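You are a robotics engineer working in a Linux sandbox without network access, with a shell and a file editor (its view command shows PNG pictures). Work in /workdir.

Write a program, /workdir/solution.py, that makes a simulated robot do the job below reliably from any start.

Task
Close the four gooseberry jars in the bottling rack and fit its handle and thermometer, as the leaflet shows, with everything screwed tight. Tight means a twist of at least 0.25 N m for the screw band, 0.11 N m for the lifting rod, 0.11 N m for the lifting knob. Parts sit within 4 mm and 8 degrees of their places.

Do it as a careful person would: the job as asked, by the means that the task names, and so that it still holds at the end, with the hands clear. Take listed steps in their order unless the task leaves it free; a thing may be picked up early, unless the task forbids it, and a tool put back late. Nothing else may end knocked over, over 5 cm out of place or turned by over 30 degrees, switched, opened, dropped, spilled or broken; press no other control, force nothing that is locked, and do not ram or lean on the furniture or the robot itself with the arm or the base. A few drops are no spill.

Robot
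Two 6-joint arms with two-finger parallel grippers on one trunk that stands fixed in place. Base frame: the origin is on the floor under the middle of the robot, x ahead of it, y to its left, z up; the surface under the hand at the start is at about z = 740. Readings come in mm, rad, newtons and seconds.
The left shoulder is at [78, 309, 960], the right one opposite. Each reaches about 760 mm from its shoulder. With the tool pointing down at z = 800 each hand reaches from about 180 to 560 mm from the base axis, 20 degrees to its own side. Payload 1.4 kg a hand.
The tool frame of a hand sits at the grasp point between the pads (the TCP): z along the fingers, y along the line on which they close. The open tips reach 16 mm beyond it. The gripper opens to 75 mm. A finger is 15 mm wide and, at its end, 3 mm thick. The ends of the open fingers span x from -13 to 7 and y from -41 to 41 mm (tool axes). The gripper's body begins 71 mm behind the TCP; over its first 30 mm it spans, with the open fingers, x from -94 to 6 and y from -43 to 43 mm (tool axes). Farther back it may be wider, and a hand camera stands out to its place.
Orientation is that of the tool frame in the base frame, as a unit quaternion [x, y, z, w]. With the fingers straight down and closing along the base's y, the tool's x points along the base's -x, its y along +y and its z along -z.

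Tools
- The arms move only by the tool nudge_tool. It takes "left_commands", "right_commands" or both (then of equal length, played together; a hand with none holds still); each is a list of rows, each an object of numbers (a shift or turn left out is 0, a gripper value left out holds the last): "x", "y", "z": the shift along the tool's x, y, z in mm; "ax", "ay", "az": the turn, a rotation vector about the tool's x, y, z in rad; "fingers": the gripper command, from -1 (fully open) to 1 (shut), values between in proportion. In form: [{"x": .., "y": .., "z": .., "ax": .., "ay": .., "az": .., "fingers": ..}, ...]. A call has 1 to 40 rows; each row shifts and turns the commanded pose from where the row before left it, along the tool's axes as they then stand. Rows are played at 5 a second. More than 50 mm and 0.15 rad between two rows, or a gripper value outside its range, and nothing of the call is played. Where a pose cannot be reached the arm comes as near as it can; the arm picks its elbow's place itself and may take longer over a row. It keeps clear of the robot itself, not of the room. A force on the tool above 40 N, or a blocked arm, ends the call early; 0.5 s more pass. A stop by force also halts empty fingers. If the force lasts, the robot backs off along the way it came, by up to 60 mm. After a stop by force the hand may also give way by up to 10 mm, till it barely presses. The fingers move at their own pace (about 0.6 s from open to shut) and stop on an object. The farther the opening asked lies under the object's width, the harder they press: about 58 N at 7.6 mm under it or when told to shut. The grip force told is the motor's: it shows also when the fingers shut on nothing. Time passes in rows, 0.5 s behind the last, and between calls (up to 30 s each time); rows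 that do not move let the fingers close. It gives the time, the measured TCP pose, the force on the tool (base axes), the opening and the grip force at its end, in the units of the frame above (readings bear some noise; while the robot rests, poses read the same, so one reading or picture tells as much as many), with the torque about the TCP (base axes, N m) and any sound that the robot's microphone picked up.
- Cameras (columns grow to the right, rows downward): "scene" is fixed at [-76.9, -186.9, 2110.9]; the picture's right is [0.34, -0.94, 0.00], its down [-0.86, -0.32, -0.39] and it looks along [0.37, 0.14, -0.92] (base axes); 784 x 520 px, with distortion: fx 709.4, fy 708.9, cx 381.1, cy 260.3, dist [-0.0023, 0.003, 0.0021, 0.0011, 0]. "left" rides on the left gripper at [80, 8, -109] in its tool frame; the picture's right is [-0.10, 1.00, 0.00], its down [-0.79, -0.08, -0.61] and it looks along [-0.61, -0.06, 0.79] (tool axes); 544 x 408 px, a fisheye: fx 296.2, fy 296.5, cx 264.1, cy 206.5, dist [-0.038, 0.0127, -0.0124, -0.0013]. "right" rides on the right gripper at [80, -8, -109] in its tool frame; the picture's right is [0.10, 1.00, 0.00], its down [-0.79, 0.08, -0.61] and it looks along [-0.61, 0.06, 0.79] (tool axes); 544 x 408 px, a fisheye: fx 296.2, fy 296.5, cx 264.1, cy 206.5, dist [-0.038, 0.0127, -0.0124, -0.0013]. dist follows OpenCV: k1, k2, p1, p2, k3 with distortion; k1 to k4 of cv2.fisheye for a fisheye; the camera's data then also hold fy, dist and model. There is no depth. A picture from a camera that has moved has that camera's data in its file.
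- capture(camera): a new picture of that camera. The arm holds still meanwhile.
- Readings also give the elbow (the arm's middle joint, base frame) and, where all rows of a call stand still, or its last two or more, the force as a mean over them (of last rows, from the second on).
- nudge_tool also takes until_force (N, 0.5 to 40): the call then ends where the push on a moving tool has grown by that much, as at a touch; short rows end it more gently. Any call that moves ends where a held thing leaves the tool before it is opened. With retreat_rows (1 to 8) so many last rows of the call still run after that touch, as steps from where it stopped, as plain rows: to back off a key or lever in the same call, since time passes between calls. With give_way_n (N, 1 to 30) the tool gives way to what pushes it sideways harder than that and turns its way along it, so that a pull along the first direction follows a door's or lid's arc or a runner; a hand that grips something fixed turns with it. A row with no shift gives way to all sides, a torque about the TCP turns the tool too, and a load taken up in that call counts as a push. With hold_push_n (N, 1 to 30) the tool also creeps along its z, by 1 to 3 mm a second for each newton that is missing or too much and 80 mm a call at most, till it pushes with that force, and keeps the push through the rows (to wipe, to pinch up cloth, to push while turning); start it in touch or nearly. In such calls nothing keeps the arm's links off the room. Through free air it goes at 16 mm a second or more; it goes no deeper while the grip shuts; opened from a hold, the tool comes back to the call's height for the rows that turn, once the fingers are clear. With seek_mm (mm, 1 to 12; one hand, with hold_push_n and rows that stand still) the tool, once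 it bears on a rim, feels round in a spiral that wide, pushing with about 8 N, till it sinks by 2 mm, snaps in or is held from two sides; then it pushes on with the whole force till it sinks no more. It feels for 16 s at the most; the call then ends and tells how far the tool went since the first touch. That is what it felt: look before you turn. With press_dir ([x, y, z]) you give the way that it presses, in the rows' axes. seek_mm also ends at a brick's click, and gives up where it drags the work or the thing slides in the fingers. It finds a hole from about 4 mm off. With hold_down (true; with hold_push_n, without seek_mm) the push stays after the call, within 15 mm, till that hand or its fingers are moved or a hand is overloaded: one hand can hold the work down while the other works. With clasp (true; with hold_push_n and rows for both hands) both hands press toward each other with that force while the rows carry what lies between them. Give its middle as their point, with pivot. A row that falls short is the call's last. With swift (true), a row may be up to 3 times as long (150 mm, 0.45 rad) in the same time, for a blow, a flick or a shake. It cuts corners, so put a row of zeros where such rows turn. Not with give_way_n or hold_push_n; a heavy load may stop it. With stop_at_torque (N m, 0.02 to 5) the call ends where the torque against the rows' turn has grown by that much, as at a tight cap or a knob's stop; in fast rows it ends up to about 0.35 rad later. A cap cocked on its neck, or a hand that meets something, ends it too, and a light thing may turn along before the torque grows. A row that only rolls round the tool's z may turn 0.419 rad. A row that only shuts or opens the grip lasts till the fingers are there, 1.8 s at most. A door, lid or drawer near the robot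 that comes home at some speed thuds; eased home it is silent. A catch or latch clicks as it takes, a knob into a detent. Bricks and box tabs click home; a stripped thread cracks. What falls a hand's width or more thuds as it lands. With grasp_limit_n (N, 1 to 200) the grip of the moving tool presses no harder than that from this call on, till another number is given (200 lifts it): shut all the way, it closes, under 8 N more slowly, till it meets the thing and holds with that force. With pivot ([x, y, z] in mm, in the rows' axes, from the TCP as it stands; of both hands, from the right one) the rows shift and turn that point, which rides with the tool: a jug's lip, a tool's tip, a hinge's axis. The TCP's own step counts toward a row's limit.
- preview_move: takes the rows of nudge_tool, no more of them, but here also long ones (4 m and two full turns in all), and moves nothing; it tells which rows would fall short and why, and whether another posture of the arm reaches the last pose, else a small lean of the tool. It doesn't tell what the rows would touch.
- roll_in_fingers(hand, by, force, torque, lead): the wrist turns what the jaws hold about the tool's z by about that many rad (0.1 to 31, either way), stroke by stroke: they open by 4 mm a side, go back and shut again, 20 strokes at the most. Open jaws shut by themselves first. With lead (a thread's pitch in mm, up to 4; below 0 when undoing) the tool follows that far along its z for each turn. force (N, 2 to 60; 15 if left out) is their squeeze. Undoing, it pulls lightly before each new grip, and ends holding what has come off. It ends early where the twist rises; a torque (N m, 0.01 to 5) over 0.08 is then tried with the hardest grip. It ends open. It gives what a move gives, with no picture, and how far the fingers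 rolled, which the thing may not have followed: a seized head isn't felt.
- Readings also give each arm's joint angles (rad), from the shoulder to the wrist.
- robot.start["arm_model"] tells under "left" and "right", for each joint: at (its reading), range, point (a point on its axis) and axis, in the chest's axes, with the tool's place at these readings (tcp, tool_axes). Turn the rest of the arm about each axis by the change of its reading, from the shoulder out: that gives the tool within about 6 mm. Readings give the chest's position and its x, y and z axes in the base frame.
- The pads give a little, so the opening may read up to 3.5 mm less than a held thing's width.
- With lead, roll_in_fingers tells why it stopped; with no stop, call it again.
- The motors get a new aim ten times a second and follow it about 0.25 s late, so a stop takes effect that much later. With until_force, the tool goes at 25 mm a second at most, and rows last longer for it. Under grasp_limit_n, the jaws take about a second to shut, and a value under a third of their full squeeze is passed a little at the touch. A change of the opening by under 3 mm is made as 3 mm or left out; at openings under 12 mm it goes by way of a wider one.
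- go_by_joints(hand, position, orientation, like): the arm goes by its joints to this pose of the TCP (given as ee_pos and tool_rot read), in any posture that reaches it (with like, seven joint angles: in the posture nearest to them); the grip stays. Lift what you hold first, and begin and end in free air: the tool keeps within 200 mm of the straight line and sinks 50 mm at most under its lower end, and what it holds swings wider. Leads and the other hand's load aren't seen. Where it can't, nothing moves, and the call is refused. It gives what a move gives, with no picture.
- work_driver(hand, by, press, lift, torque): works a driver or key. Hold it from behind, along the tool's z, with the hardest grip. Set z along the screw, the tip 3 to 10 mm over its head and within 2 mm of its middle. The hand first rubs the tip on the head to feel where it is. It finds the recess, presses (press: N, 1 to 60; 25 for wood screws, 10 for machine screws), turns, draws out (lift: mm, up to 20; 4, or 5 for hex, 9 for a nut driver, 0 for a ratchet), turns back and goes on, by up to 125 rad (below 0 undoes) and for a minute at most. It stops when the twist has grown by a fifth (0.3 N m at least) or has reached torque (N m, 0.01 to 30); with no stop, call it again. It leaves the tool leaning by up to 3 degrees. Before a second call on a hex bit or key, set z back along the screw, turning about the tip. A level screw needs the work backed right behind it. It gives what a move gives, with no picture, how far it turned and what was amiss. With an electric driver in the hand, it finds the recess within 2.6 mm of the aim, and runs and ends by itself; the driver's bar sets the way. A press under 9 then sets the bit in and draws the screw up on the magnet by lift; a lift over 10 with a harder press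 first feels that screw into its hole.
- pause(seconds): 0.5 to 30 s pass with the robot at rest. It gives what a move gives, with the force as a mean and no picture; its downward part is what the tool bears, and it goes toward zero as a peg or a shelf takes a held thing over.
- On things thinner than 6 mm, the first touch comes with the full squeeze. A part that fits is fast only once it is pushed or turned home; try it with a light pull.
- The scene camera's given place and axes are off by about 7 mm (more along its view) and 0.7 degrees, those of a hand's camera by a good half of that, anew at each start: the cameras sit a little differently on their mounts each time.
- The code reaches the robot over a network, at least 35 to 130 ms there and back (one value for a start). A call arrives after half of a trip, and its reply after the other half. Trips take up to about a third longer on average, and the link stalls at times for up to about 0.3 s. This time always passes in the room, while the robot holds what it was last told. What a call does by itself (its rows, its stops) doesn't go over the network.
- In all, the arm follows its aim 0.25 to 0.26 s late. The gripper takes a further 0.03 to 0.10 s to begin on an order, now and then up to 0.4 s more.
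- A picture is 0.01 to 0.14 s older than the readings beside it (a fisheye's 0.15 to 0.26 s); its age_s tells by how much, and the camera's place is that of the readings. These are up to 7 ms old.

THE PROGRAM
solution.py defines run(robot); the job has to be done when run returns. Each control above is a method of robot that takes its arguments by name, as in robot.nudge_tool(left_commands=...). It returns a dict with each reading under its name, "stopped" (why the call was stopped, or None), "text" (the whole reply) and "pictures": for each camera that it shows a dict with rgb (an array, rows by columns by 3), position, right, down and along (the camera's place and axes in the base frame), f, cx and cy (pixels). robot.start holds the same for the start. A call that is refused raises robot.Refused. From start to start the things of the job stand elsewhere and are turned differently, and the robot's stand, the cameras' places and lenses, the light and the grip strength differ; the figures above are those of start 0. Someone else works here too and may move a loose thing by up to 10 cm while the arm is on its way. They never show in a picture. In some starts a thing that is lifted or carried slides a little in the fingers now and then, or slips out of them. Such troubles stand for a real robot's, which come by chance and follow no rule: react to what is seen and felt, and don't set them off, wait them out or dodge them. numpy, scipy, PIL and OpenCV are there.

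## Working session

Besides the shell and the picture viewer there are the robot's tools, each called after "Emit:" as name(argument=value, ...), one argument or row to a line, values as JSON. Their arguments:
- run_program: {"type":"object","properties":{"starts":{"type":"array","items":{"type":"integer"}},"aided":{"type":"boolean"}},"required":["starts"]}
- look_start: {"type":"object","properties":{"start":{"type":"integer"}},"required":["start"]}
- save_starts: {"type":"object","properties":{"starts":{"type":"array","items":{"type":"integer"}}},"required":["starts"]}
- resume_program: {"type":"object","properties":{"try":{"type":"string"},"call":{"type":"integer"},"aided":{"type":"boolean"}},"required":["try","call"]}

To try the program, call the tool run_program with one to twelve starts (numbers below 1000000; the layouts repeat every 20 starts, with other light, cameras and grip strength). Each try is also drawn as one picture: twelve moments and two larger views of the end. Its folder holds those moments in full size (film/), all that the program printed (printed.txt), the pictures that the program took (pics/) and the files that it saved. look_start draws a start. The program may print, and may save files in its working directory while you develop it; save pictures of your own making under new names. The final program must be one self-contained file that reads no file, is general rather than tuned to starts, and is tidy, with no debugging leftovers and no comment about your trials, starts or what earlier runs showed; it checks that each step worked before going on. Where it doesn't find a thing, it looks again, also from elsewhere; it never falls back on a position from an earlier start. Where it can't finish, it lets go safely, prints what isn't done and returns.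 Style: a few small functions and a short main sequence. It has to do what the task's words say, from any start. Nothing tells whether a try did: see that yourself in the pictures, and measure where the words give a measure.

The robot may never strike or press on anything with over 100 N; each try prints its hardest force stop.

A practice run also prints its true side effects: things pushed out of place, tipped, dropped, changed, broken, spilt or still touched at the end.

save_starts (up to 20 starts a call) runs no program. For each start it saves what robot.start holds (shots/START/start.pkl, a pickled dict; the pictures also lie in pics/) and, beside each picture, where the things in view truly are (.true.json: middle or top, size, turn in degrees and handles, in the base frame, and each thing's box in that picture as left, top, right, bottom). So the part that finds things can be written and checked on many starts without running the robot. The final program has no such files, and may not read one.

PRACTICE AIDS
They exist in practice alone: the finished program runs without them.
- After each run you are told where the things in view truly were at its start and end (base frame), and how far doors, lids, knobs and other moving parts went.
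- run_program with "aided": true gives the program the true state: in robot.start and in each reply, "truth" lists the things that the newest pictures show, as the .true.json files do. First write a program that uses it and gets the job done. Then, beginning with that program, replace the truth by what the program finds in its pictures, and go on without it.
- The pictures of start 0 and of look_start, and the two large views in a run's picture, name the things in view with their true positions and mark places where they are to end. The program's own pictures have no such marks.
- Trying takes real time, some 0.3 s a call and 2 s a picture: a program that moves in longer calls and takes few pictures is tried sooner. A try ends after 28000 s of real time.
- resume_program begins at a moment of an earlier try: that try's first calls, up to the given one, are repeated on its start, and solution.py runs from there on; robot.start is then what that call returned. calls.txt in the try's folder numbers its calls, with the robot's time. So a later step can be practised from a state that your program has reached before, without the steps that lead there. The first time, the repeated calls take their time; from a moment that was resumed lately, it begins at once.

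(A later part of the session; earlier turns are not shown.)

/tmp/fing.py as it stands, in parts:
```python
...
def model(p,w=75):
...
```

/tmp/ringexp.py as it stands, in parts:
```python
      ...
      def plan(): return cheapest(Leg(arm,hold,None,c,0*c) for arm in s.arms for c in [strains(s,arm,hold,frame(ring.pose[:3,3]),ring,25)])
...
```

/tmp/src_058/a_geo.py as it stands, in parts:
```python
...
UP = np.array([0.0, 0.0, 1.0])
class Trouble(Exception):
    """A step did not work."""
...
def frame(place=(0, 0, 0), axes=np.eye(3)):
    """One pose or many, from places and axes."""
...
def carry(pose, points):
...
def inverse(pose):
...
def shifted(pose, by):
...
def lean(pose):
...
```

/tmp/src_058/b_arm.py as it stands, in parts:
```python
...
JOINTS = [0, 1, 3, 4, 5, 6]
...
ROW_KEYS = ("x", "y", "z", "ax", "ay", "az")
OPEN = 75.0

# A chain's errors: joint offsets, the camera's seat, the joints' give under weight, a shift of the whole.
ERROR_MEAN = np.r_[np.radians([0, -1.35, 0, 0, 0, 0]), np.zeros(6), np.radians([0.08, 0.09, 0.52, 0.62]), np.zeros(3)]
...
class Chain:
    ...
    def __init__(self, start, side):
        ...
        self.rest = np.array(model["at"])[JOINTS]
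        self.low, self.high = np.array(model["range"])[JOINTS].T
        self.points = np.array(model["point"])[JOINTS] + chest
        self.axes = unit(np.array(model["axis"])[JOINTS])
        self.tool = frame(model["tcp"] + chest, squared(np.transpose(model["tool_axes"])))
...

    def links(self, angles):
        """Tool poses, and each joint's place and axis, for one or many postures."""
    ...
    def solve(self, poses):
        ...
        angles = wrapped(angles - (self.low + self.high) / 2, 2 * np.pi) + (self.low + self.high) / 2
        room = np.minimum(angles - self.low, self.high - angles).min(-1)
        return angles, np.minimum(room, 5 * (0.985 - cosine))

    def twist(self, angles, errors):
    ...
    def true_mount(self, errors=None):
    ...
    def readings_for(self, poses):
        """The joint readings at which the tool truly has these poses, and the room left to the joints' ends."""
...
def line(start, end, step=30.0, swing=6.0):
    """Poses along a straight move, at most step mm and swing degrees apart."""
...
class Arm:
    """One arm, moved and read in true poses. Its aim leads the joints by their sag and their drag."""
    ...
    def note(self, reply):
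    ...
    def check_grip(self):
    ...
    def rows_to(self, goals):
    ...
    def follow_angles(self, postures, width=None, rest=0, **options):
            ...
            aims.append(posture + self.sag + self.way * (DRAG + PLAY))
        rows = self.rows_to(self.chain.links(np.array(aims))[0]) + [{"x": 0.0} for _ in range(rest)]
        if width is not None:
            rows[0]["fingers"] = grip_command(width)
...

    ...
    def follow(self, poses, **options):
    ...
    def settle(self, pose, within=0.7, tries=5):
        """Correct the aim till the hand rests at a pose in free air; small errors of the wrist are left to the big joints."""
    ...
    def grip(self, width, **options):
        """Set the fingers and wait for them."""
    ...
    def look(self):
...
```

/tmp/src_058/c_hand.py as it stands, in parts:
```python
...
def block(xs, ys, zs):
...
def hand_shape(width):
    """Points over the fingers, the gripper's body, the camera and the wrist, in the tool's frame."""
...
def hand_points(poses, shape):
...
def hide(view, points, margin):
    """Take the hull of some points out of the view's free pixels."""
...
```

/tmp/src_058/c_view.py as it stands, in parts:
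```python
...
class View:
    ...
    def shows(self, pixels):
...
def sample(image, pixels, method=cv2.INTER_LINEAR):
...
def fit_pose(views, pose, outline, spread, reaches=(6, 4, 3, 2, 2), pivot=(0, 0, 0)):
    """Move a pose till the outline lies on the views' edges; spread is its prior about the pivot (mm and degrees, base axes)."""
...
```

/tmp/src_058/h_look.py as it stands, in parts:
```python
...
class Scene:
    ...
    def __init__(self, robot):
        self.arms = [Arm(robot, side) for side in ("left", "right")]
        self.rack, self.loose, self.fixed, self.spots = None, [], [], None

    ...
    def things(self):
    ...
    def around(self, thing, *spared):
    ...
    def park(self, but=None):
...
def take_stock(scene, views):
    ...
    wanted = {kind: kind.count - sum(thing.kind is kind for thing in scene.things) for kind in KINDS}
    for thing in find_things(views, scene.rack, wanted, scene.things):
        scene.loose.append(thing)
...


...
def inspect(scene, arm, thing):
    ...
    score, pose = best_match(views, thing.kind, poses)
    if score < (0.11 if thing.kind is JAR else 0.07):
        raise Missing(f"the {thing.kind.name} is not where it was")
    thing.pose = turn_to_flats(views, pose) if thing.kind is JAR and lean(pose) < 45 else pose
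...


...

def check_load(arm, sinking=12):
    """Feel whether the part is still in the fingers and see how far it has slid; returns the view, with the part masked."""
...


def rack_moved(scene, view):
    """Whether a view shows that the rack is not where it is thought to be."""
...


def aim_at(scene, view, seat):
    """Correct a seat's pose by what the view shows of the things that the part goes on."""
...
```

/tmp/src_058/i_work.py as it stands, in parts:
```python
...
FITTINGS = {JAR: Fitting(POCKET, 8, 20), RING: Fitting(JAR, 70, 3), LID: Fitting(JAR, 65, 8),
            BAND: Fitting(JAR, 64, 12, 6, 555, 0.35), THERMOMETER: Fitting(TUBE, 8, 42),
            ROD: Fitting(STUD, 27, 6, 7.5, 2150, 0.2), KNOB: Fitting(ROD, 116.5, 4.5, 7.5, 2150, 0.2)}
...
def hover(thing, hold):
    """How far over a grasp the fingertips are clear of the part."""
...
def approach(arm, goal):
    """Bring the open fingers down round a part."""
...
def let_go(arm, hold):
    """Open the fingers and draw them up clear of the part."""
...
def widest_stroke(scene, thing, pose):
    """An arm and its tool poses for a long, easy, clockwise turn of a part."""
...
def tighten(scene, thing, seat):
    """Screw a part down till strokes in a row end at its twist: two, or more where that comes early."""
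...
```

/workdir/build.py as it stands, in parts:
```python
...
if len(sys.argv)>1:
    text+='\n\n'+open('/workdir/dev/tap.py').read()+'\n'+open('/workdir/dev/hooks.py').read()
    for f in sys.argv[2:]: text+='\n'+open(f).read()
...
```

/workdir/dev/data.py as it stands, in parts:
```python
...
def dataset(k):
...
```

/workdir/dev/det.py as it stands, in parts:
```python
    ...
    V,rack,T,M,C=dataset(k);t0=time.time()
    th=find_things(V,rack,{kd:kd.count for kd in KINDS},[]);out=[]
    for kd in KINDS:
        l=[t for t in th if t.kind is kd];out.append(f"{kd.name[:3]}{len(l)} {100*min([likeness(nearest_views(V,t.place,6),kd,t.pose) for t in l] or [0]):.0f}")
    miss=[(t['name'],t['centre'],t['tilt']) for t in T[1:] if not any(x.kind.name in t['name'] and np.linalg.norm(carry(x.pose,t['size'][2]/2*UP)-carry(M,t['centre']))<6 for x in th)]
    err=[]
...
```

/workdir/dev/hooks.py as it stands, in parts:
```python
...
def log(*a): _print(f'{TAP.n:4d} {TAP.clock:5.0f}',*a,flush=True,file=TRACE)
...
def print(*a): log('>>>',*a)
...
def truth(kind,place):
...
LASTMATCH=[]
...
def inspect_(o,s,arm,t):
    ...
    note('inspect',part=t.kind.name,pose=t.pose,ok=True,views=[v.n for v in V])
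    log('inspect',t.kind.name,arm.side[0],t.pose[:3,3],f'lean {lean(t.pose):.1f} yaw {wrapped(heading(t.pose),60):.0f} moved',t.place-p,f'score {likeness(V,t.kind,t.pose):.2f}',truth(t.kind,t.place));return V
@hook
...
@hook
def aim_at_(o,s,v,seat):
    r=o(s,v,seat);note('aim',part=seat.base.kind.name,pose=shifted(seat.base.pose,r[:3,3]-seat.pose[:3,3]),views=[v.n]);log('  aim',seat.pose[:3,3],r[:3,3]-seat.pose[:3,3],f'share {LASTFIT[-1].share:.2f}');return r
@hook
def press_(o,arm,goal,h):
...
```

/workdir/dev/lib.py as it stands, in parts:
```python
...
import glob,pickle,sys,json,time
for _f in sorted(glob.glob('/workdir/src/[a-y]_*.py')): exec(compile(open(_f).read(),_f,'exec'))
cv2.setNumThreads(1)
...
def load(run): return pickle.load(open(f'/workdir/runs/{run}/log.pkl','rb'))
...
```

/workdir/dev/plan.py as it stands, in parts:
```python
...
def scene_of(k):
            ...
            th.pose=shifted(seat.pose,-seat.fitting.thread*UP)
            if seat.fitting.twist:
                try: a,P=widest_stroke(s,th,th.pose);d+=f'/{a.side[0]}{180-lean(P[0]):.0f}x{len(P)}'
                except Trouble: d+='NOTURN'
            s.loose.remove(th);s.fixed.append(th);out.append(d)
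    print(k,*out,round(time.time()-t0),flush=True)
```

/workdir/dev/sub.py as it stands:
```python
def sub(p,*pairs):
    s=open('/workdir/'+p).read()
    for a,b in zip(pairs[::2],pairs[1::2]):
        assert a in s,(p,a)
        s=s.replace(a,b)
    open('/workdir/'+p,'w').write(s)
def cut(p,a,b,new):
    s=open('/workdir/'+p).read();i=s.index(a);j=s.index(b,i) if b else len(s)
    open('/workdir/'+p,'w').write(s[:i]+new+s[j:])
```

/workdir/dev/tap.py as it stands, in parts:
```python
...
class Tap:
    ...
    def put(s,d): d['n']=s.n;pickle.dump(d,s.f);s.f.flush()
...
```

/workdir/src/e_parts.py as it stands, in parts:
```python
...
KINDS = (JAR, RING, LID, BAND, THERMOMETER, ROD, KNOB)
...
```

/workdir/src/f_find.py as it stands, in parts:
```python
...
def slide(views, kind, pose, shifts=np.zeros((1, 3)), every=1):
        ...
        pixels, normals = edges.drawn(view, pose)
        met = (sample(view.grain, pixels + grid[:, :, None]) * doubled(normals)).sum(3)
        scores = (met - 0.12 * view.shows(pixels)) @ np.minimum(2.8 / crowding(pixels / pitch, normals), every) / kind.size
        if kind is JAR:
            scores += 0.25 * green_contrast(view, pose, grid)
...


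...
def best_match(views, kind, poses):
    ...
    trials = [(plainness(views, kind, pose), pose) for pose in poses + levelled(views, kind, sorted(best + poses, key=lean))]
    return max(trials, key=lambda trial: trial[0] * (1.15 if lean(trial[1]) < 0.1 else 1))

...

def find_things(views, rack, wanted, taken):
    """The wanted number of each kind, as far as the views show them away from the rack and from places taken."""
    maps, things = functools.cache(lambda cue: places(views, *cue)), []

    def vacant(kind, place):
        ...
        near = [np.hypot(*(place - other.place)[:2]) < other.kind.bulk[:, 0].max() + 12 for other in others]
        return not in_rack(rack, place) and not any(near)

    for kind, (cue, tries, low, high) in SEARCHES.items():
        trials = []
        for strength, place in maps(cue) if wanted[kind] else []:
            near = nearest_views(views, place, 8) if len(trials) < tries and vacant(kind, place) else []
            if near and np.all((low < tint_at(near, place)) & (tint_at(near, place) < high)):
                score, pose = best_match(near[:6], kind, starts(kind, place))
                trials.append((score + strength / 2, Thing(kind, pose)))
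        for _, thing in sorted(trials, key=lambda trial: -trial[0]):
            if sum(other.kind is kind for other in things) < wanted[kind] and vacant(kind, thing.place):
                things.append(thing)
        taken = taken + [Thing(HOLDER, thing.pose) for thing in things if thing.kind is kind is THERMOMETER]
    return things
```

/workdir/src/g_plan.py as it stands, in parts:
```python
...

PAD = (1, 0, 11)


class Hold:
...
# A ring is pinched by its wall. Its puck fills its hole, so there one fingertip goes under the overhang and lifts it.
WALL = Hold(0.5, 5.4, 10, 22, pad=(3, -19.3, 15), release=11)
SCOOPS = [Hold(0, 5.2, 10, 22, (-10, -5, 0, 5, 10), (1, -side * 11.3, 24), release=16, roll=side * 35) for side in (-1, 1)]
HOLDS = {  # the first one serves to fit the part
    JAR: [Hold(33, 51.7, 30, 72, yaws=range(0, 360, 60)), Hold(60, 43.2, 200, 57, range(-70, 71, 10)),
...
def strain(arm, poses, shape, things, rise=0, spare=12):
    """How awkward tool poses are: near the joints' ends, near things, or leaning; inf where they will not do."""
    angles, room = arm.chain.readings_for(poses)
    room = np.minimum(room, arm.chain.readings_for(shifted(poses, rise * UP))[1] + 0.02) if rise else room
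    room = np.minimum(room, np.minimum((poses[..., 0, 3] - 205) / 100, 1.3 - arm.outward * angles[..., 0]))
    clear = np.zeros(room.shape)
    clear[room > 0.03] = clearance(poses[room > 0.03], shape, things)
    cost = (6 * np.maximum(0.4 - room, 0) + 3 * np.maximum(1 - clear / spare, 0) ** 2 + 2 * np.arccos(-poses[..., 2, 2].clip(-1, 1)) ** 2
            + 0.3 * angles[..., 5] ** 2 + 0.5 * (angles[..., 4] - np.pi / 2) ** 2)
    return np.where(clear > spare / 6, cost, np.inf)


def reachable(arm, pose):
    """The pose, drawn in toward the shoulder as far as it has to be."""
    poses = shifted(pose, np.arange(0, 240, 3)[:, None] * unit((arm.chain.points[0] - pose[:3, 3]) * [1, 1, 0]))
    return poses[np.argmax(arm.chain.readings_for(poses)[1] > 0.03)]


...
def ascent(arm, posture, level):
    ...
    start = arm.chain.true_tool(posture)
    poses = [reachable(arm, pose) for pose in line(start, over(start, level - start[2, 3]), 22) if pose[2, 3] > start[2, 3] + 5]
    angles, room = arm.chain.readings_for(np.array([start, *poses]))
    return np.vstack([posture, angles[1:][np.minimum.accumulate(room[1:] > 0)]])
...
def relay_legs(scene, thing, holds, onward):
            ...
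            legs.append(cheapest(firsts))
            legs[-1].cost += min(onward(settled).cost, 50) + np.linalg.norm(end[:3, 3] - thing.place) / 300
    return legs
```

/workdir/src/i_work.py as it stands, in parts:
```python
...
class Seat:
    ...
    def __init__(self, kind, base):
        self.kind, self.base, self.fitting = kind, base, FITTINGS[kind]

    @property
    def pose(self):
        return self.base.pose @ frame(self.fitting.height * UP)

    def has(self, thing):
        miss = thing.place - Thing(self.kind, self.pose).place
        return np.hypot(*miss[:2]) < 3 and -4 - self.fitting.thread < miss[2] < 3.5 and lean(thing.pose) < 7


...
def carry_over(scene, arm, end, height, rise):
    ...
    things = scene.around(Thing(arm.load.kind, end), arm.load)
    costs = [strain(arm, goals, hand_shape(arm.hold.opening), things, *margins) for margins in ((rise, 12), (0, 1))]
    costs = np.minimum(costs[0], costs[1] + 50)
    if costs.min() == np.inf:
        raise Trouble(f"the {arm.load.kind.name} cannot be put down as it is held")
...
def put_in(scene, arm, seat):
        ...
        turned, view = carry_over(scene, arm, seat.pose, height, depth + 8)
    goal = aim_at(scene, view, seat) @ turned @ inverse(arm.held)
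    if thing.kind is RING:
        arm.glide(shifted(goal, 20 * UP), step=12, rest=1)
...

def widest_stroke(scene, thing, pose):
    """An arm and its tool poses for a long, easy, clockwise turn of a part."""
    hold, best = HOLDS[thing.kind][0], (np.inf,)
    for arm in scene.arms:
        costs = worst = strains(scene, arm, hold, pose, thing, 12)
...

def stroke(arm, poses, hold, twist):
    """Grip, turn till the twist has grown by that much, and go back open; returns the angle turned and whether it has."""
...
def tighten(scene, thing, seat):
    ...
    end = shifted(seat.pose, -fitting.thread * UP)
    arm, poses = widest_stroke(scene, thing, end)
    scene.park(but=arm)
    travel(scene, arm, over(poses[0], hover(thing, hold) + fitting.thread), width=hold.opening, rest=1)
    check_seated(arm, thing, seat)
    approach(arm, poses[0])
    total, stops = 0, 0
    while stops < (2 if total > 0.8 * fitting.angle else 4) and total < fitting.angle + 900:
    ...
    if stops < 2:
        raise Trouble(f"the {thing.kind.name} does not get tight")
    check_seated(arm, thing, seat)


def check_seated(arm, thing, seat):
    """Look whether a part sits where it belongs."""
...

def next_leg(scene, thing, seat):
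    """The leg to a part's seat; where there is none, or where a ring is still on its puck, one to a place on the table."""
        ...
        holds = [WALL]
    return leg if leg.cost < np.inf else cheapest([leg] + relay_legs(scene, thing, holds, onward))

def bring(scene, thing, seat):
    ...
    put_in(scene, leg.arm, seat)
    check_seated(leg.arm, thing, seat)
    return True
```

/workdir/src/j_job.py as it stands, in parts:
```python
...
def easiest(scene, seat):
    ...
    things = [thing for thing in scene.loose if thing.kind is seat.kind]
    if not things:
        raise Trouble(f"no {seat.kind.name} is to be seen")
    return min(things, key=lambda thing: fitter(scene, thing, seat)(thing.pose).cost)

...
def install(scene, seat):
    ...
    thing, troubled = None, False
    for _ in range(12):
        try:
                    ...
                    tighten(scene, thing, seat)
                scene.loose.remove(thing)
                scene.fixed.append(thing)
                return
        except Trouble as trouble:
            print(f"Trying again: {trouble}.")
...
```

View /tmp/m.png

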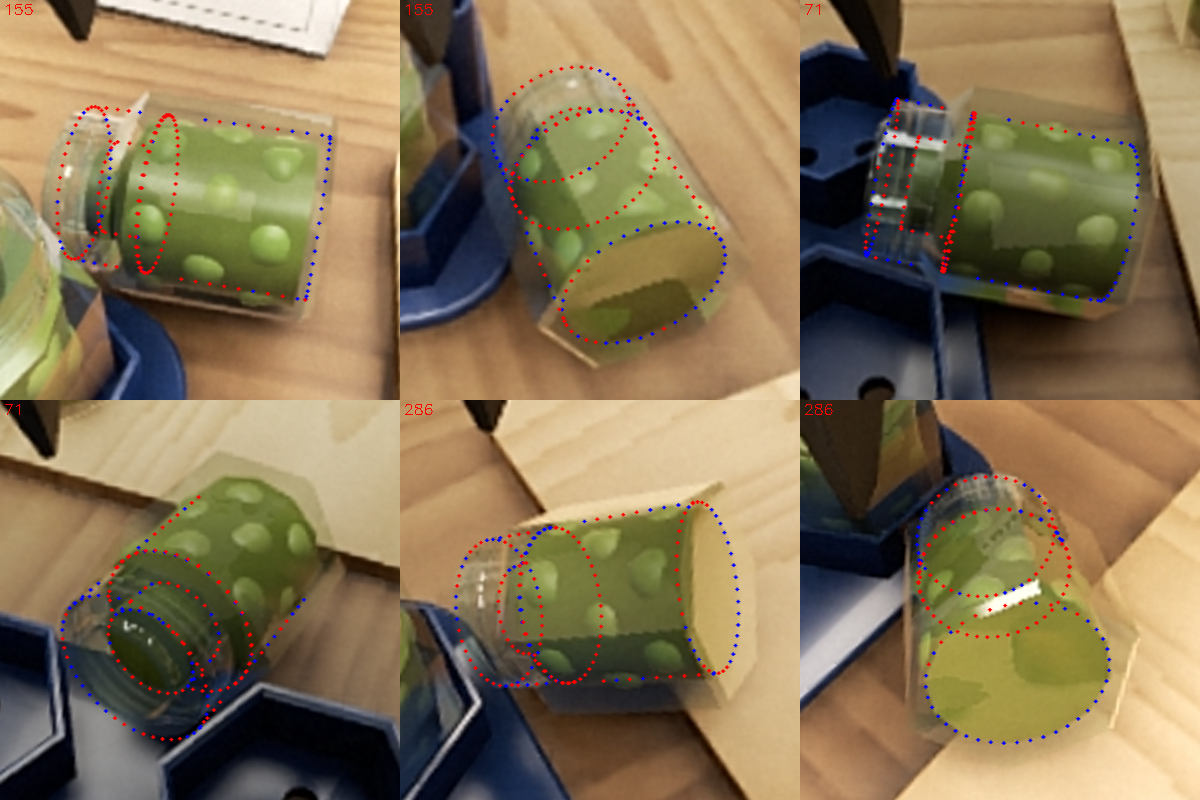

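```bash
cd /workdir; cat > /tmp/e.py <<'E'
from sub import *
B='src/b_arm.py'
sub(B,'''        self.low, self.high = np.array(model["range"])[JOINTS].T
''','''        self.low, self.high = np.array(model["range"])[JOINTS].T
        self.low[2] = STRAIGHT
''','''OPEN = 75.0
''','''OPEN = 75.0
STRAIGHT, BENT = 0.48, 0.87  # the elbow's limit, and the angle under which the hand swings on after a move
''','''        room = np.minimum(angles - self.low, self.high - angles).min(-1)
        return angles, np.minimum(room, 5 * (0.985 - cosine))
''','''        return angles, np.minimum(angles - self.low, self.high - angles).min(-1)
''','''        rows = self.rows_to(self.chain.links(np.array(aims))[0]) + [{"x": 0.0} for _ in range(rest)]
''','''        elbows = np.minimum(np.vstack([self.angles, postures])[-8:, 2], BENT)
        rest += int(min(35 * np.ptp(elbows), 10)) if rest else 0
        rows = self.rows_to(self.chain.links(np.array(aims))[0]) + [{"x": 0.0} for _ in range(rest)]
''')
F='src/f_find.py'
sub(F,'1.15 if lean(trial[1]) < 0.1','1.22 if lean(trial[1]) < 0.1',
'''def find_things(views, rack, wanted, taken):
    """The wanted number of each kind, as far as the views show them away from the rack and from places taken."""
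''','''def find_things(views, rack, wanted, taken, ruled_out):
    """The wanted number of each kind, as far as the views show them away from the rack, places taken and false finds."""
''','''        return not in_rack(rack, place) and not any(near)
''','''        near += [np.hypot(*(place - other.place)[:2]) < 12 for other in ruled_out if other.kind is kind]
        return not in_rack(rack, place) and not any(near)
''')
G='src/g_plan.py'
sub(G,'''PAD = (1, 0, 11)
''','''PAD = (1, 0, 11)
TIGHT = 30
''','''WALL = Hold(0.5, 5.4, 10, 22, pad=(3, -19.3, 15), release=11)
''','''WALL = Hold(0.5, 5.4, 10, 22, pad=(1.5, -19.3, 15), release=11)
''','''HOLDS = {  # the''','''NECK = Hold(-3, 43.3, 10, 64)
HOLDS = {  # the''','''    """How awkward tool poses are: near the joints' ends, near things, or leaning; inf where they will not do."""''',
'''    """How awkward tool poses are: near the joints' ends, near things, or leaning; over TIGHT they may touch, at inf they will not do."""''',
'''    clear = np.zeros(room.shape)
''','''    clear = np.full(room.shape, -9.0)
''','''    return np.where(clear > spare / 6, cost, np.inf)
''','''    return np.where(clear > spare / 6 - 6, cost + TIGHT * (clear < spare / 6) * (1 + spare / 30 - clear / 5), np.inf)
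''','''def reachable(arm, pose):
    """The pose, drawn in toward the shoulder as far as it has to be."""
''','''def reachable(arm, pose, elbow=0):
    """The pose, drawn in toward the shoulder as far as it has to be, or till the elbow is bent that much."""
''','''    return poses[np.argmax(arm.chain.readings_for(poses)[1] > 0.03)]
''','''    angles, room = arm.chain.readings_for(poses)
    return poses[np.argmax((room > 0.03) & (angles[:, 2] > elbow))]
''','''    poses = [reachable(arm, pose) for pose in line(start, over(start, level - start[2, 3]), 22) if pose[2, 3] > start[2, 3] + 5]
''','''    poses = [reachable(arm, pose, min(posture[2] - 0.05, BENT)) for pose in line(start, over(start, level - start[2, 3]), 22)
             if pose[2, 3] > start[2, 3] + 5]
''','''min(onward(settled).cost, 50)''','''min(onward(settled).cost, 2 * TIGHT)''')
H='src/h_look.py'
sub(H,'''self.rack, self.loose, self.fixed, self.spots = None, [], [], None''','''self.rack, self.loose, self.fixed, self.ruled_out, self.spots = None, [], [], [], None''',
'wanted, scene.things):','wanted, scene.things, scene.ruled_out):',
'''    if score < (0.11 if thing.kind is JAR else 0.07):
''','''    if score < (0.235 if thing.kind is JAR or in_rack(scene.rack, thing.place) else 0.19):
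''')
cut(H,'def check_load','def rack_moved','''def seen_in_hand(arm, view, sinking):
    """The held part's pose in the tool's frame: it may have sunk in the fingers, and a ring swings about its wall."""
    own, kind = copy.copy(view), arm.load.kind
    own.pose = arm.chain.true_mount()
    if arm.hold is WALL:
        fits = [fit_pose([own], shifted(arm.held, [x, 0, 0]), kind.outline, [2, 0.7, 1.2, 4, 4, 0.4]) for x in range(-6, 7, 2)]
        return max(fits, key=lambda fit: fit.count).pose
    depths = np.arange(sinking + 1)
    shifts = -np.outer(depths, arm.pose[2, :3] * [1, 0, 1])
    start = shifted(arm.held, shifts[np.argmax(slide([own], kind, arm.held, shifts) - 0.004 * depths)])
    return fit_pose([own], start, kind.outline, [0.6, 0.3, 0.6, 0.4, 0.8, 0.4], (4, 3, 2, 2), arm.hold.height * UP).pose


def check_load(arm, sinking=12):
    """Feel whether the part is still in the fingers and see how far it has slid; returns the view, with the part masked."""
    thing, view = arm.load, arm.look()
    arm.check_grip()
    if thing.kind is not JAR:
        arm.held = seen_in_hand(arm, view, sinking)
    thing.pose = arm.pose @ arm.held
    hide(view, carry(thing.pose, thing.kind.hull), 2)
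    return view


''')
cut(H,'def aim_at',None,'''def aim_at(scene, views, seat):
    """Correct a seat's pose by what views show of the things that the part goes on."""
    base = seat.base
    if base.kind in (POCKET, STUD, TUBE):
        fit = fit_pose(views, scene.rack, scene.rack_outline, [1.5, 1.5, 0.7, 0.1, 0.1, 0.3], (5, 4, 3, 2, 2))
        pose = fit.pose @ inverse(scene.rack) @ base.pose
    else:
        fit = fit_pose(views, base.pose, base.kind.outline, [1, 1, 0.4, 0.1, 0.1, 0.1], (5, 4, 3, 2, 2), base.kind.middle * UP)
        pose = fit.pose
    seat.shift = (pose - base.pose)[:3, 3] * (fit.share > 0.3)


def check_seated(arm, thing, least=0.24):
    """Look whether a part is where it was put."""
    views = [arm.look()]
    guesses = thing.pose, best_shift(views, thing.kind, thing.pose, block(range(-4, 5), range(-4, 5), [0]))[1]
    fits = [fit_pose(views, pose, thing.kind.outline, [1.5, 1.5, 0.7, 1, 1, 1], pivot=thing.kind.middle * UP) for pose in guesses]
    pose = max(fits, key=lambda fit: fit.count).pose
    if plainness(views, thing.kind, pose) < least:
        raise Trouble(f"the {thing.kind.name} does not seem to sit right")
''')
I='src/i_work.py'
sub(I,'''        self.kind, self.base, self.fitting = kind, base, FITTINGS[kind]
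''','''        self.kind, self.base, self.fitting, self.shift = kind, base, FITTINGS[kind], np.zeros(3)
''','''        return self.base.pose @ frame(self.fitting.height * UP)
''','''        return shifted(self.base.pose @ frame(self.fitting.height * UP), self.shift)
''','''        return np.hypot(*miss[:2]) < 3 and -4 - self.fitting.thread < miss[2] < 3.5 and lean(thing.pose) < 7
''','''        return np.hypot(*miss[:2]) < 5 and -5 - self.fitting.thread < miss[2] < 4.5 and lean(thing.pose) < 8
''','''    costs = [strain(arm, goals, hand_shape(arm.hold.opening), things, *margins) for margins in ((rise, 12), (0, 1))]
    costs = np.minimum(costs[0], costs[1] + 50)
''','''    costs = [strain(arm, goals, hand_shape(arm.hold.opening), things, height) for height in (rise, 0)]
    costs = np.minimum(costs[0], costs[1] + TIGHT / 2)
''','''    goal = aim_at(scene, view, seat) @ turned @ inverse(arm.held)
''','''    aim_at(scene, [view], seat)
    goal = seat.pose @ turned @ inverse(arm.held)
''','''def widest_stroke(scene, thing, pose):
    """An arm and its tool poses for a long, easy, clockwise turn of a part."""
    hold, best = HOLDS[thing.kind][0], (np.inf,)
''','''def widest_stroke(scene, thing, hold, pose):
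    """An arm and its tool poses for a long, easy, clockwise turn about a part."""
    best = (np.inf,)
''','''def stroke(arm''','''def reach_round(scene, thing, hold, pose):
    """Lower the open fingers of either hand round a seated part that is to end at a pose; returns the arm and its stroke."""
    arm, poses = widest_stroke(scene, thing, hold, pose)
    scene.park(but=arm)
    travel(scene, arm, over(poses[0], hover(thing, hold) + (thing.pose - pose)[2, 3]), width=hold.opening, rest=1)
    check_seated(arm, thing)
    approach(arm, poses[0])
    return arm, poses


def centre_ring(scene, thing):
    """Close the fingers lightly round the jar's neck from two sides: that pushes the ring over the lip."""
    arm, poses = reach_round(scene, thing, NECK, thing.pose)
    arm.grip(0, grasp_limit_n=NECK.force)
    arm.follow([arm.pose], width=NECK.opening, rest=1)
    arm.follow(poses[1:13], rest=1)
    arm.settle(poses[:13][-1], 1.5, 2)
    arm.grip(0)
    width = arm.width
    let_go(arm, NECK)
    if abs(width - NECK.width) > 2.5:
        raise Trouble("the ring does not go over the lip")
    check_seated(arm, thing, 0.36)


def stroke(arm''','''    arm, poses = widest_stroke(scene, thing, end)
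    scene.park(but=arm)
    travel(scene, arm, over(poses[0], hover(thing, hold) + fitting.thread), width=hold.opening, rest=1)
    check_seated(arm, thing, seat)
    approach(arm, poses[0])
''','''    arm, poses = reach_round(scene, thing, hold, end)
''','''does not get tight")
    check_seated(arm, thing, seat)
''','''does not get tight")
    check_seated(arm, thing)
''','''    return leg if leg.cost < np.inf else cheapest(''','''    return leg if leg.cost < TIGHT else cheapest(''',
'''    check_seated(leg.arm, thing, seat)
''','''    check_seated(leg.arm, thing)
''')
cut(I,'def check_seated','def next_leg','')
J='src/j_job.py'
sub(J,'''                if seat.fitting.twist:
                    tighten(scene, thing, seat)
''','''                if seat.fitting.twist:
                    tighten(scene, thing, seat)
                elif thing.kind is RING:
                    centre_ring(scene, thing)
''','range(12)','range(20)','''                scene.loose.remove(thing)
                thing = None
''','''                scene.loose.remove(thing)
                scene.ruled_out.append(thing)
                thing = None
''','''    if not things:
''','''    if not things:
        scene.ruled_out.clear()
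''')
K='dev/hooks.py'
sub(K,'''def aim_at_(o,s,v,seat):
    r=o(s,v,seat);note('aim',part=seat.base.kind.name,pose=shifted(seat.base.pose,r[:3,3]-seat.pose[:3,3]),views=[v.n]);log('  aim',seat.pose[:3,3],r[:3,3]-seat.pose[:3,3],f'share {LASTFIT[-1].share:.2f}');return r
''','''def aim_at_(o,s,V,seat):
    o(s,V,seat);note('aim',part=seat.base.kind.name,pose=shifted(seat.base.pose,seat.shift),views=[v.n for v in V]);log('  aim',seat.pose[:3,3],seat.shift,f'share {LASTFIT[-1].share:.2f}')
PLAIN=[]
@hook
def plainness_(o,V,k,p):
    r=o(V,k,p);PLAIN[:]=[r,p,V];return r
@hook
def check_seated_(o,arm,t,*a):
    try: o(arm,t,*a)
    finally: note('seated',part=t.kind.name,pose=PLAIN[1],views=[v.n for v in PLAIN[2]],score=PLAIN[0]);log(f'  seated {PLAIN[0]:.2f}',(PLAIN[1]-t.pose)[:3,3],truth(t.kind,t.place))
_grip=Arm.grip
def _grip2(self,*a,**k):
    _grip(self,*a,**k)
    if traceback.extract_stack()[-2].name=='centre_ring': log('  neck w',self.width)
Arm.grip=_grip2
''',"f'score {likeness(V,t.kind,t.pose):.2f}'","f'score {LASTMATCH[1]} elbow {V[0].angles[2]:.2f} {V[1].angles[2]:.2f}'")
sub('dev/det.py','for kd in KINDS},[]);','for kd in KINDS},[],[]);','min([likeness(','min([plainness(')
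E
dev/py /tmp/e.py; cat dev/plan.py; cd dev; (timeout 570 ./py det.py 0 1 2 3 4 5 6 7 8 9 > /tmp/o1 2>&1 & timeout 570 ./py det.py 10 11 12 13 14 15 16 18 19 > /tmp/o2 2>&1; wait); cat /tmp/o1 /tmp/o2
```

```text
from data import *
def scene_of(k):
    L=readlog(runname(k));s=Scene(FakeRobot(L[0]['reply']));rack,par=pickle.load(open(f'/workdir/dev/cache/cal{k}.pkl','rb'))
    for a in s.arms: a.chain.seat,a.chain.errors=par[a.side]
    D=pickle.load(open(f'/workdir/dev/cache/things{k}.pkl','rb'));s.rack=rack;s.spots=D['spots']
    s.fixed=[Thing(kind,s.rack@frame(place)) for kind,place in [(POCKET,p) for p in POCKETS]+[(TUBE,SLEEVE),(STUD,0*UP)]]
    for n,p in D['things']: t=Thing(KD[n],p);s.loose.append(t);s.note_stand(t)
    return s
def desc(leg,thing):
    return f"{leg.arm.side[0]}{180-lean(leg.grasp):.0f}" + (f"!{leg.cost:.0f}" if leg.cost>9 else '')
if __name__=='__main__':
  for k in map(int,sys.argv[1:]):
    s=scene_of(k);out=[];t0=time.time()
    for kind in KINDS:
        out.append(kind.name[:3].upper())
        for base in [t for t in s.fixed if t.kind is FITTINGS[kind].base]:
            seat=Seat(kind,base);th=easiest(s,seat);d=''
            for i in range(4):
                leg=next_leg(s,th,seat)
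                try: stations(s,leg.arm if leg.cost<np.inf else s.nearer_arm(th.place),th.place)
                except Trouble: d+='NOLOOK'
                if leg.cost==np.inf: d+='NONE';break
                d+=desc(leg,th)
                if in_rack(s.rack,leg.end[:3,3]): break
                d+=f'[{HOLDS[kind].index(leg.hold)}>'+(f'{np.linalg.norm((leg.end[:3,3]-th.place)[:2]):.0f}]' if kind is RING else f'{leg.end[0,3]:.0f},{leg.end[1,3]:.0f},{lean(leg.end):.0f}]');th.pose=leg.end if lean(leg.end)<100 else resting(kind,leg.end[:3,:3]@turn([-np.radians(15),0,0]),carry(leg.end,kind.middle*UP),BOARD)
            th.pose=shifted(seat.pose,-seat.fitting.thread*UP)
            if seat.fitting.twist:
                try: a,P=widest_stroke(s,th,th.pose);d+=f'/{a.side[0]}{180-lean(P[0]):.0f}x{len(P)}'
                except Trouble: d+='NOTURN'
            s.loose.remove(th);s.fixed.append(th);out.append(d)
    print(k,*out,round(time.time()-t0),flush=True)
0 jar4 32 rin4 48 lid4 32 ban4 46 the1 35 rod1 33 kno1 37 [] knob [367. 373. 760.] 0 rod [361. 230. 750.] 112
1 jar4 30 rin4 50 lid4 23 ban4 42 the1 33 rod1 35 kno1 47 [] lid:0/12 knob [465. 394. 760.] 0 rod [361. 281. 750.] 133
2 jar4 31 rin4 44 lid4 26 ban4 45 the1 24 rod1 29 kno1 38 [] knob [ 333. -113.  760.] 0 rod [458. 137. 750.] 106
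3 jar4 35 rin4 49 lid4 25 ban4 52 the1 32 rod1 30 kno1 34 [] knob [460. 176. 770.] 0 rod [410. 186. 750.] 117
10 jar4 34 rin4 43 lid4 27 ban4 42 the1 26 rod1 28 kno1 38 [('screw band', [410.0, -333.0, 760.0], 0)] knob [639. 279. 753.] 92 rod [407. 288. 750.] 114
11 jar4 32 rin4 44 lid4 28 ban4 39 the1 31 rod1 35 kno1 38 [] knob [502. 374. 752.] 177 rod [449. 269. 750.] 100
12 jar4 30 rin4 52 lid4 35 ban4 48 the1 30 rod1 32 kno1 50 [] knob [282. 392. 751.] 179 rod [369. 277. 750.] 109
13 jar4 32 rin4 43 lid4 34 ban4 45 the1 28 rod1 27 kno1 36 [('glass lid', [281.0, 301.0, 752.0], 5), ('glass lid', [500.0, 377.0, 751.0], 0)] knob [421. 427. 760.] 0 rod [407. 292. 750.] 117
```

```bash
cd /workdir; cat > /tmp/e.py <<'E'
from sub import *
F='src/f_find.py'
cut(F,'        trials = []\n        for strength','        taken = taken +','''        trials = []
        for strength, place in maps(cue) if wanted[kind] else []:
            near = nearest_views(views, place, 8) if vacant(kind, place) else []
            if near and np.all((low < tint_at(near, place)) & (tint_at(near, place) < high)):
                score, pose = best_match(near[:5], kind, starts(kind, place))
                trials.append((score + strength / 2, Thing(kind, pose)))
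                if score > 0.36:
                    accept(trials[-1][1])
            if len(trials) == tries or not lacking(kind):
                break
        for _, thing in sorted(trials, key=lambda trial: -trial[0]):
            accept(thing)
''')
sub(F,'''    for kind, (cue, tries''','''    def lacking(kind):
        return sum(thing.kind is kind for thing in things) < wanted[kind]

    def accept(thing):
        if lacking(thing.kind) and vacant(thing.kind, thing.place):
            things.append(thing)

    for kind, (cue, tries''')
sub('dev/det.py','''miss=[(t['name'],t['centre'],t['tilt'])''','''miss=[(t['name'],t['centre'],t['tilt'],min([(carry(x.pose,t['size'][2]/2*UP)-carry(M,t['centre'])).round() for x in th if x.kind.name in t['name']],key=np.linalg.norm))''')
E
dev/py /tmp/e.py; cd dev; (timeout 570 ./py det.py 4 5 6 7 8 9 0 1 2 3 > /tmp/o1 2>&1 & timeout 570 ./py det.py 10 13 14 15 16 18 19 11 12 > /tmp/o2 2>&1; wait); cat /tmp/o1 /tmp/o2
```

```text
4 jar4 24 rin4 36 lid4 32 ban4 57 the1 34 rod1 22 kno1 44 [('gooseberry jar', [439.0, -321.0, 776.0], 0, array([-2., -3., 10.])), ('gooseberry jar', [316.0, -339.0, 776.0], 0, array([-1., -1., 10.])), ('screw band', [355.0, -251.0, 760.0], 0, array([ 3., -1., -9.]))] knob [476. 444. 760.] 0 rod [363. 380. 749.] 121
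5 jar4 31 rin4 47 lid4 34 ban4 48 the1 36 rod1 38 kno1 37 [] knob [442. 297. 760.] 0 rod [411. 185. 749.] 88
6 jar4 31 rin4 49 lid4 27 ban4 49 the1 25 rod1 23 kno1 26 [] knob [583. 597. 753.] 173 rod [408. 489. 751.] 126
7 jar4 28 rin4 45 lid4 22 ban4 44 the1 32 rod1 33 kno1 40 [] knob [513. 387. 770.] 0 rod [462. 382. 750.] 79
8 jar4 32 rin4 50 lid4 41 ban4 50 the1 36 rod1 31 kno1 41 [] knob [340. 352. 760.] 0 rod [358. 236. 750.] 69
10 jar4 33 rin4 43 lid4 27 ban4 42 the1 26 rod1 28 kno1 38 [('screw band', [410.0, -333.0, 760.0], 0, array([ 2., -1., -9.]))] knob [638. 279. 754.] 93 rod [407. 288. 750.] 90
13 jar4 32 rin4 43 lid4 33 ban4 45 the1 24 rod1 26 kno1 35 [('glass lid', [281.0, 301.0, 752.0], 5, array([-5., -4., -1.]))] knob [421. 428. 760.] 0 rod [407. 292. 750.] 103
14 jar4 31 rin4 45 lid4 29 ban4 34 the1 22 rod1 25 kno1 44 [] knob [ 375. -110.  760.] 0 rod [462. 133. 750.] 93
15 jar4 32 rin4 48 lid4 25 ban4 42 the1 27 rod1 28 kno1 27 [] knob [611. 512. 753.] 177 rod [451. 408. 751.] 117
16 jar4 30 rin4 51 lid4 30 ban4 38 the1 32 rod1 32 kno1 45 [('screw band', [679.0, -554.0, 750.0], 0, array([-6.,  5.,  1.]))] knob [ 333. -109.  760.] 0 rod [458. 136. 750.] 73
18 jar4 35 rin4 45 lid4 32 ban4 47 the1 29 rod1 28 kno1 41 [] knob [397. 395. 760.] 0 rod [408. 287. 750.] 77
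```

```bash
cd /workdir/dev; cat > /tmp/a.py <<'E'
from data import *
import cProfile,pstats
V,rack,T,M,C=dataset(8)
pr=cProfile.Profile();pr.enable();th=find_things(V,rack,{kd:kd.count for kd in KINDS},[],[]);pr.disable()
pstats.Stats(pr).sort_stats('cumtime').print_stats(22)
E
./py /tmp/a.py | cut -c1-130 | sed 's#/workdir/src/##' | tail -28
```

```text
   Ordered by: cumulative time
   List reduced from 292 to 22 due to restriction <22>

   ncalls  tottime  percall  cumtime  percall filename:lineno(function)
        1    0.002    0.002   83.399   83.399 f_find.py:239(find_things)
       26    0.003    0.000   78.990    3.038 f_find.py:186(best_match)
     2458   11.398    0.005   71.176    0.029 f_find.py:112(slide)
     2342    0.037    0.000   69.484    0.030 f_find.py:167(best_shift)
265438/185868    0.137    0.000   46.252    0.000 {built-in method builtins.sorted}
      793    0.002    0.000   46.162    0.058 f_find.py:188(<genexpr>)
       75    0.019    0.000   23.416    0.312 f_find.py:177(tipped)
    15395    2.227    0.000   20.405    0.001 e_parts.py:31(outline)
   420130   19.065    0.000   19.065    0.000 {method 'reduce' of 'numpy.ufunc' objects}
   193255    0.122    0.000   17.256    0.000 {method 'sum' of 'numpy.ndarray' objects}
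     5855    0.062    0.000   11.379    0.002 f_find.py:106(green_contrast)
    17565    5.374    0.000   11.317    0.001 f_find.py:108(<genexpr>)
    68478    1.333    0.000   11.046    0.000 c_view.py:70(sample)
    68478    7.941    0.000    7.941    0.000 {remap}
      232    0.122    0.001    7.581    0.033 c_view.py:146(fit_pose)
     6825    0.326    0.000    5.317    0.001 e_parts.py:64(neck)
    85902    3.075    0.000    4.861    0.000 c_view.py:46(pixels)
        4    0.000    0.000    3.949    0.987 f_find.py:241(<lambda>)
        4    0.005    0.001    3.949    0.987 f_find.py:55(places)
        4    0.285    0.071    3.882    0.970 f_find.py:43(mosaic)
```

```bash
cd /workdir; cat > /tmp/e.py <<'E'
from sub import *
F='src/f_find.py'
sub(F,'''        met = (sample(view.grain, pixels + grid[:, :, None]) * doubled(normals)).sum(3)
        scores = (met - 0.12 * view.shows(pixels)) @ np.minimum(2.8 / crowding(pixels / pitch, normals), every) / kind.size
''','''        weights = np.minimum(2.8 / crowding(pixels / pitch, normals), every) / kind.size
        scores = np.tensordot(sample(view.grain, pixels + grid[:, :, None]), doubled(normals) * weights[:, None])
        scores -= 0.12 * view.shows(pixels) @ weights
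''')
sub('dev/plan.py','widest_stroke(s,th,th.pose)','widest_stroke(s,th,NECK if kind is RING else HOLDS[kind][0],th.pose)','if seat.fitting.twist:','if seat.fitting.twist or kind is RING:')
E
dev/py /tmp/e.py; cd dev; (timeout 570 ./py plan.py 0 2 6 7 14 > /tmp/o1 2>&1 & timeout 570 ./py plan.py 10 11 12 15 16 > /tmp/o2 2>&1; wait); cat /tmp/o1 /tmp/o2
```

```text
0 JAR r5 r15 r0 r25 RIN r35[1>282]r10/r5x25 r35[2>283]r15/r20x18 r35[2>304]r5/r5x25 l35[2>240]l10/r0x24 LID r10 l25 l25 l10 BAN r10/r5x25 r15/r20x17 r5/r5x25 r5/r0x24 THE l45 ROD l25/r15x20 KNO l30/r20x18 36
2 JAR r20 r15 r25 NONE RIN r35[2>269]r10/r5x24 r35[2>286]r15/r20x19 r35[2>368]r5/r5x25 r35[2>390]r0/r0x25 LID r20 r30 l45 l25 BAN r10/r5x24 r15/r20x19 r0/r5x25 r30/r0x25 THE l60 ROD r35/r10x22 KNO r10/r15x18 34
6 JAR l15 l25 r20 r35 RIN l35[1>215]l15/l15x18 l35[1>270]l15/l10x21 l35[1>174]l15/l5x25 l35[1>159]l15/l5x25 LID l15 l10 l5 l5 BAN l25/l15x18 l10/l10x21 r20/l0x25 r40/l5x25 THE l25 ROD l10/l10x21 KNO l135[1>371,449,105]l55/l20x19 62
7 JAR l30 r50 r50[1>560,-140,0]r20 r110!10[2>334,54,90]l60 RIN l35[2>234]l25/l35x14 l35[2>198]l15/l20x16 l35[2>137]l10/l10x22 l35[2>97]l5/l0x24 LID l30 l20 l30 l35 BAN l30/l35x14 r45/l20x16 r15/l15x22 r30/l0x24 THE l35 ROD l15/l20x18 KNO l20/l25x16 47
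14 JAR r20 r20 r0 r25 RIN r35[2>231]r15/r20x17 r35[1>224]r20/r30x17 r35[2>261]r5/r5x24 r35[2>306]r5/r0x24 LID r20 r30 l55 l40 BAN r20/r20x17 r20/r30x16 r0/r5x24 r25/r0x24 THE r60 ROD r35/r15x20 KNO r15/r20x17 32
10 JAR r0 r15 r30 r35 RIN l35[2>83]r5/r5x24 l35[2>131]l15/l20x18 l35[2>198]r0/r5x24 l35[2>245]l0/l0x25 LID l30 l15 l20 l30 BAN r5/r5x24 r20/l20x17 r0/r5x24 r5/l0x25 THE l35 ROD l15/r5x24 KNO l115[1>349,269,105]l55/r15x20 64
11 JAR r20 r25 r0 r50 RIN r35[2>79]r20/r30x17 l35[2>132]r25/r40x15 l35[2>193]r5/r0x24 l35[2>122]l15/r5x25 LID r30 l35 l35 l20 BAN r20/r30x17 r30/r35x13 r5/r0x24 r30/r10x21 THE l50 ROD l35/r25x18 KNO l140[1>440,376,105]l55/r25x15 63
12 JAR r0 r5 r5 r30 RIN l35[2>93]r0/r0x25 l35[2>89]r5/r5x24 r35[2>82]r10/r5x25 l35[2>101]l5/r5x24 LID r30 l20 r30 l10 BAN r5/r0x25 r10/r5x24 r0/r5x25 r5/r5x24 THE l40 ROD l25/r0x24 KNO l145[1>329,389,105]l60/r10x21 74
15 JAR r30 l25 r15 r55 RIN l35[1>86]l25/l40x15 l35[2>125]l20/l30x16 l35[1>184]l10/l5x25 l35[1>250]l5/l0x25 LID l30 l25 l30 l35 BAN r30/l35x13 r45/l30x16 r15/l5x25 r30/l0x25 THE l35 ROD l20/l25x18 KNO l130[1>520,436,105]l55/l25x15 55
16 JAR r10 r15 r5 r40 RIN r35[1>248]r10/r10x23 r35[1>266]r15/r20x20 r35[2>302]r0/r5x25 r35[1>350]r5/r5x24 LID r20 r30 r40 l35 BAN r10/r10x21 r15/r20x19 r30/r5x25 r45/r5x24 THE r60 ROD r30/r5x25 KNO r10/r15x18 31
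```

```bash
cd /workdir/dev; cat > /tmp/a.py <<'E'
from plan import *
s=scene_of(2);th=[t for t in s.loose if t.kind is JAR and lean(t.pose)>45][0];print(th.pose,s.rack[:3,3],[t.place for t in s.loose if t.kind is JAR])
for arm in s.arms[1:]:
    for h in HOLDS[JAR]:
        for rise in (0,15):
            c=strains(s,arm,h,th.pose,th,rise);i=np.unravel_index(c.argmin(),c.shape);P=th.pose@h.grasps
            room=arm.chain.readings_for(P)[1]
            print(HOLDS[JAR].index(h),rise,c.min(),i,(room>0.03).sum(),clearance(P[room>.03],hand_shape(h.opening),s.around(th)).max() if (room>.03).any() else '')
E
./py /tmp/a.py; grep -n "jar" /workdir/runs/049_start2/trace.txt | sed -n 12,40p | cut -c1-170
```

```text
[[  -1.      0.03   -0.01  595.56]
 [  -0.01    0.      1.   -298.24]
 [   0.03    1.     -0.    764.33]
 [   0.      0.      0.      1.  ]] [ 492.62 -177.55  740.  ] [array([ 595.29, -268.24,  764.31]), array([ 568.99, -545.  ,  769.46]), array([ 371.62, -575.74,  770.72]), array([ 388.8 , -348.96,  780.24])]
0 0 inf (np.int64(0), np.int64(0)) 11 -15.97630470622721
0 15 inf (np.int64(0), np.int64(0)) 11 -15.97630470622721
1 0 65.83615812188353 (np.int64(0), np.int64(10)) 72 -2.7921024688886007
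1 15 65.83615812188353 (np.int64(0), np.int64(10)) 72 -2.7921024688886007
2 0 inf (np.int64(0), np.int64(0)) 21 -10.848844753580124
2 15 inf (np.int64(0), np.int64(0)) 21 -10.848844753580124
45: 182   361 >>> Trying again: the fingers did not get the jar.
46: 186   368 inspect FAIL jar [ 592.3 -279.   764.7] [0.09, array([ 602.3, -250.3,  756.7]), 80] truth[599.0, -262.0, 766.0]740.0 y-80.0 t90
47: 186   368 >>> Trying again: the jar is not where it was.
48: 219   408 STOCK jar(587,-269,0)
49: 223   423 inspect FAIL jar [ 586.6 -268.7  769.6] [0.09, array([ 587.8, -248.7,  767.3]), 82] truth[599.0, -262.0, 766.0]740.0 y-80.0 t90
50: 223   423 >>> Trying again: the jar is not where it was.
51: 256   463 STOCK jar(596,-261,80)
52: 260   479 inspect FAIL jar [ 596.2 -261.4  766.5] [0.09, array([ 613.1, -285. ,  751.2]), 80] truth[599.0, -262.0, 766.0]740.0 y-80.0 t90
53: 260   479 >>> Trying again: the jar is not where it was.
54: 293   519 STOCK jar(597,-265,85)
55: 297   535 inspect FAIL jar [ 596.8 -264.7  766.3] [0.1, array([ 609.3, -285.8,  755.7]), 87] truth[599.0, -262.0, 766.0]740.0 y-80.0 t90
56: 297   535 >>> Trying again: the jar is not where it was.
57: 331   577 STOCK jar(597,-264,85)
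58: 335   592 inspect FAIL jar [ 597.  -264.2  766.4] [0.1, array([ 608.6, -284.3,  755.3]), 87] truth[599.0, -262.0, 766.0]740.0 y-80.0 t90
59: 335   592 >>> Trying again: the jar is not where it was.
60: 368   632 STOCK jar(597,-264,86)
61: 372   647 inspect FAIL jar [ 597.3 -264.3  766.4] [0.1, array([ 608.6, -283.9,  755.5]), 87] truth[599.0, -262.0, 766.0]740.0 y-80.0 t90
62: 372   647 >>> Trying again: the jar is not where it was.
63: 405   687 STOCK jar(597,-264,85)
64: 409   703 inspect FAIL jar [ 596.7 -264.1  766.7] [0.09, array([ 611.8, -284.1,  755.1]), 86] truth[599.0, -262.0, 766.0]740.0 y-80.0 t90
65: 409   703 >>> Trying again: the jar is not where it was.
66: 442   742 STOCK jar(597,-265,85)
67: 446   757 inspect FAIL jar [ 596.6 -264.5  766.1] [0.11, array([ 606.7, -291.7,  759.9]), 87] truth[599.0, -262.0, 766.0]740.0 y-80.0 t90
68: 446   757 >>> Trying again: the jar is not where it was.
69: 479   798 STOCK jar(598,-263,84)
70: 483   813 inspect FAIL jar [ 597.8 -263.1  766. ] [0.07, array([ 607.9, -303.4,  760.7]), 85] truth[599.0, -262.0, 766.0]740.0 y-80.0 t90
71: 483   813 >>> Trying again: the jar is not where it was.
72: 517   855 STOCK jar(587,-269,0)
73: 521   871 inspect FAIL jar [ 586.8 -268.9  769.5] [0.09, array([ 599.1, -252.1,  762. ]), 82] truth[599.0, -262.0, 766.0]740.0 y-80.0 t90
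```

```bash
cd /workdir/dev; cat > /tmp/a.py <<'E'
from plan import *
s=scene_of(2);th=[t for t in s.loose if t.kind is JAR and lean(t.pose)>45][0];arm=s.arms[1];h=HOLDS[JAR][2];P=th.pose@h.grasps;room=arm.chain.readings_for(P)[1]
for i,j in zip(*np.where(room>.03)):
    pts=hand_points(P[i,j],hand_shape(h.opening));t=min(s.around(th),key=lambda t:t.covers(pts).min())
    print(i*10-130,h.yaws[j],round(room[i,j],2),round(180-lean(P[i,j])),t.kind.name,t.place.round(),t.covers(pts).min().round(),hand_shape(72)[t.covers(pts).argmin()].round(),pts[:,2].min().round())
E
./py /tmp/a.py | awk 'NR%2==0'
```

```text
-120 30 0.62 63 band [ 466. -474.  764.] 18.0 [ -90.  -42. -160.] 719.0
-100 30 0.52 59 jar [ 389. -349.  780.] 11.0 [ -44.  -42. -200.] 729.0
-80 30 0.43 59 pocket [ 532. -231.  754.] 2.0 [  6. -36. -52.] 729.0
-60 30 0.32 63 pocket [ 532. -231.  754.] -13.0 [  6. -50. -64.] 728.0
-40 30 0.09 70 pocket [ 532. -231.  754.] -13.0 [-14. -50. -64.] 728.0
40 210 0.34 70 pocket [ 532. -231.  754.] -13.0 [  6.  36. -40.] 698.0
60 210 0.7 63 pocket [ 532. -231.  754.] -14.0 [-10.  36. -40.] 718.0
80 210 0.67 59 pocket [ 532. -231.  754.] -12.0 [-34.  36. -30.] 729.0
100 210 0.58 59 pocket [ 532. -231.  754.] -12.0 [-38.  36. -20.] 729.0
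120 210 0.48 63 pocket [ 532. -231.  754.] -3.0 [-47.  36. -30.] 728.0
```

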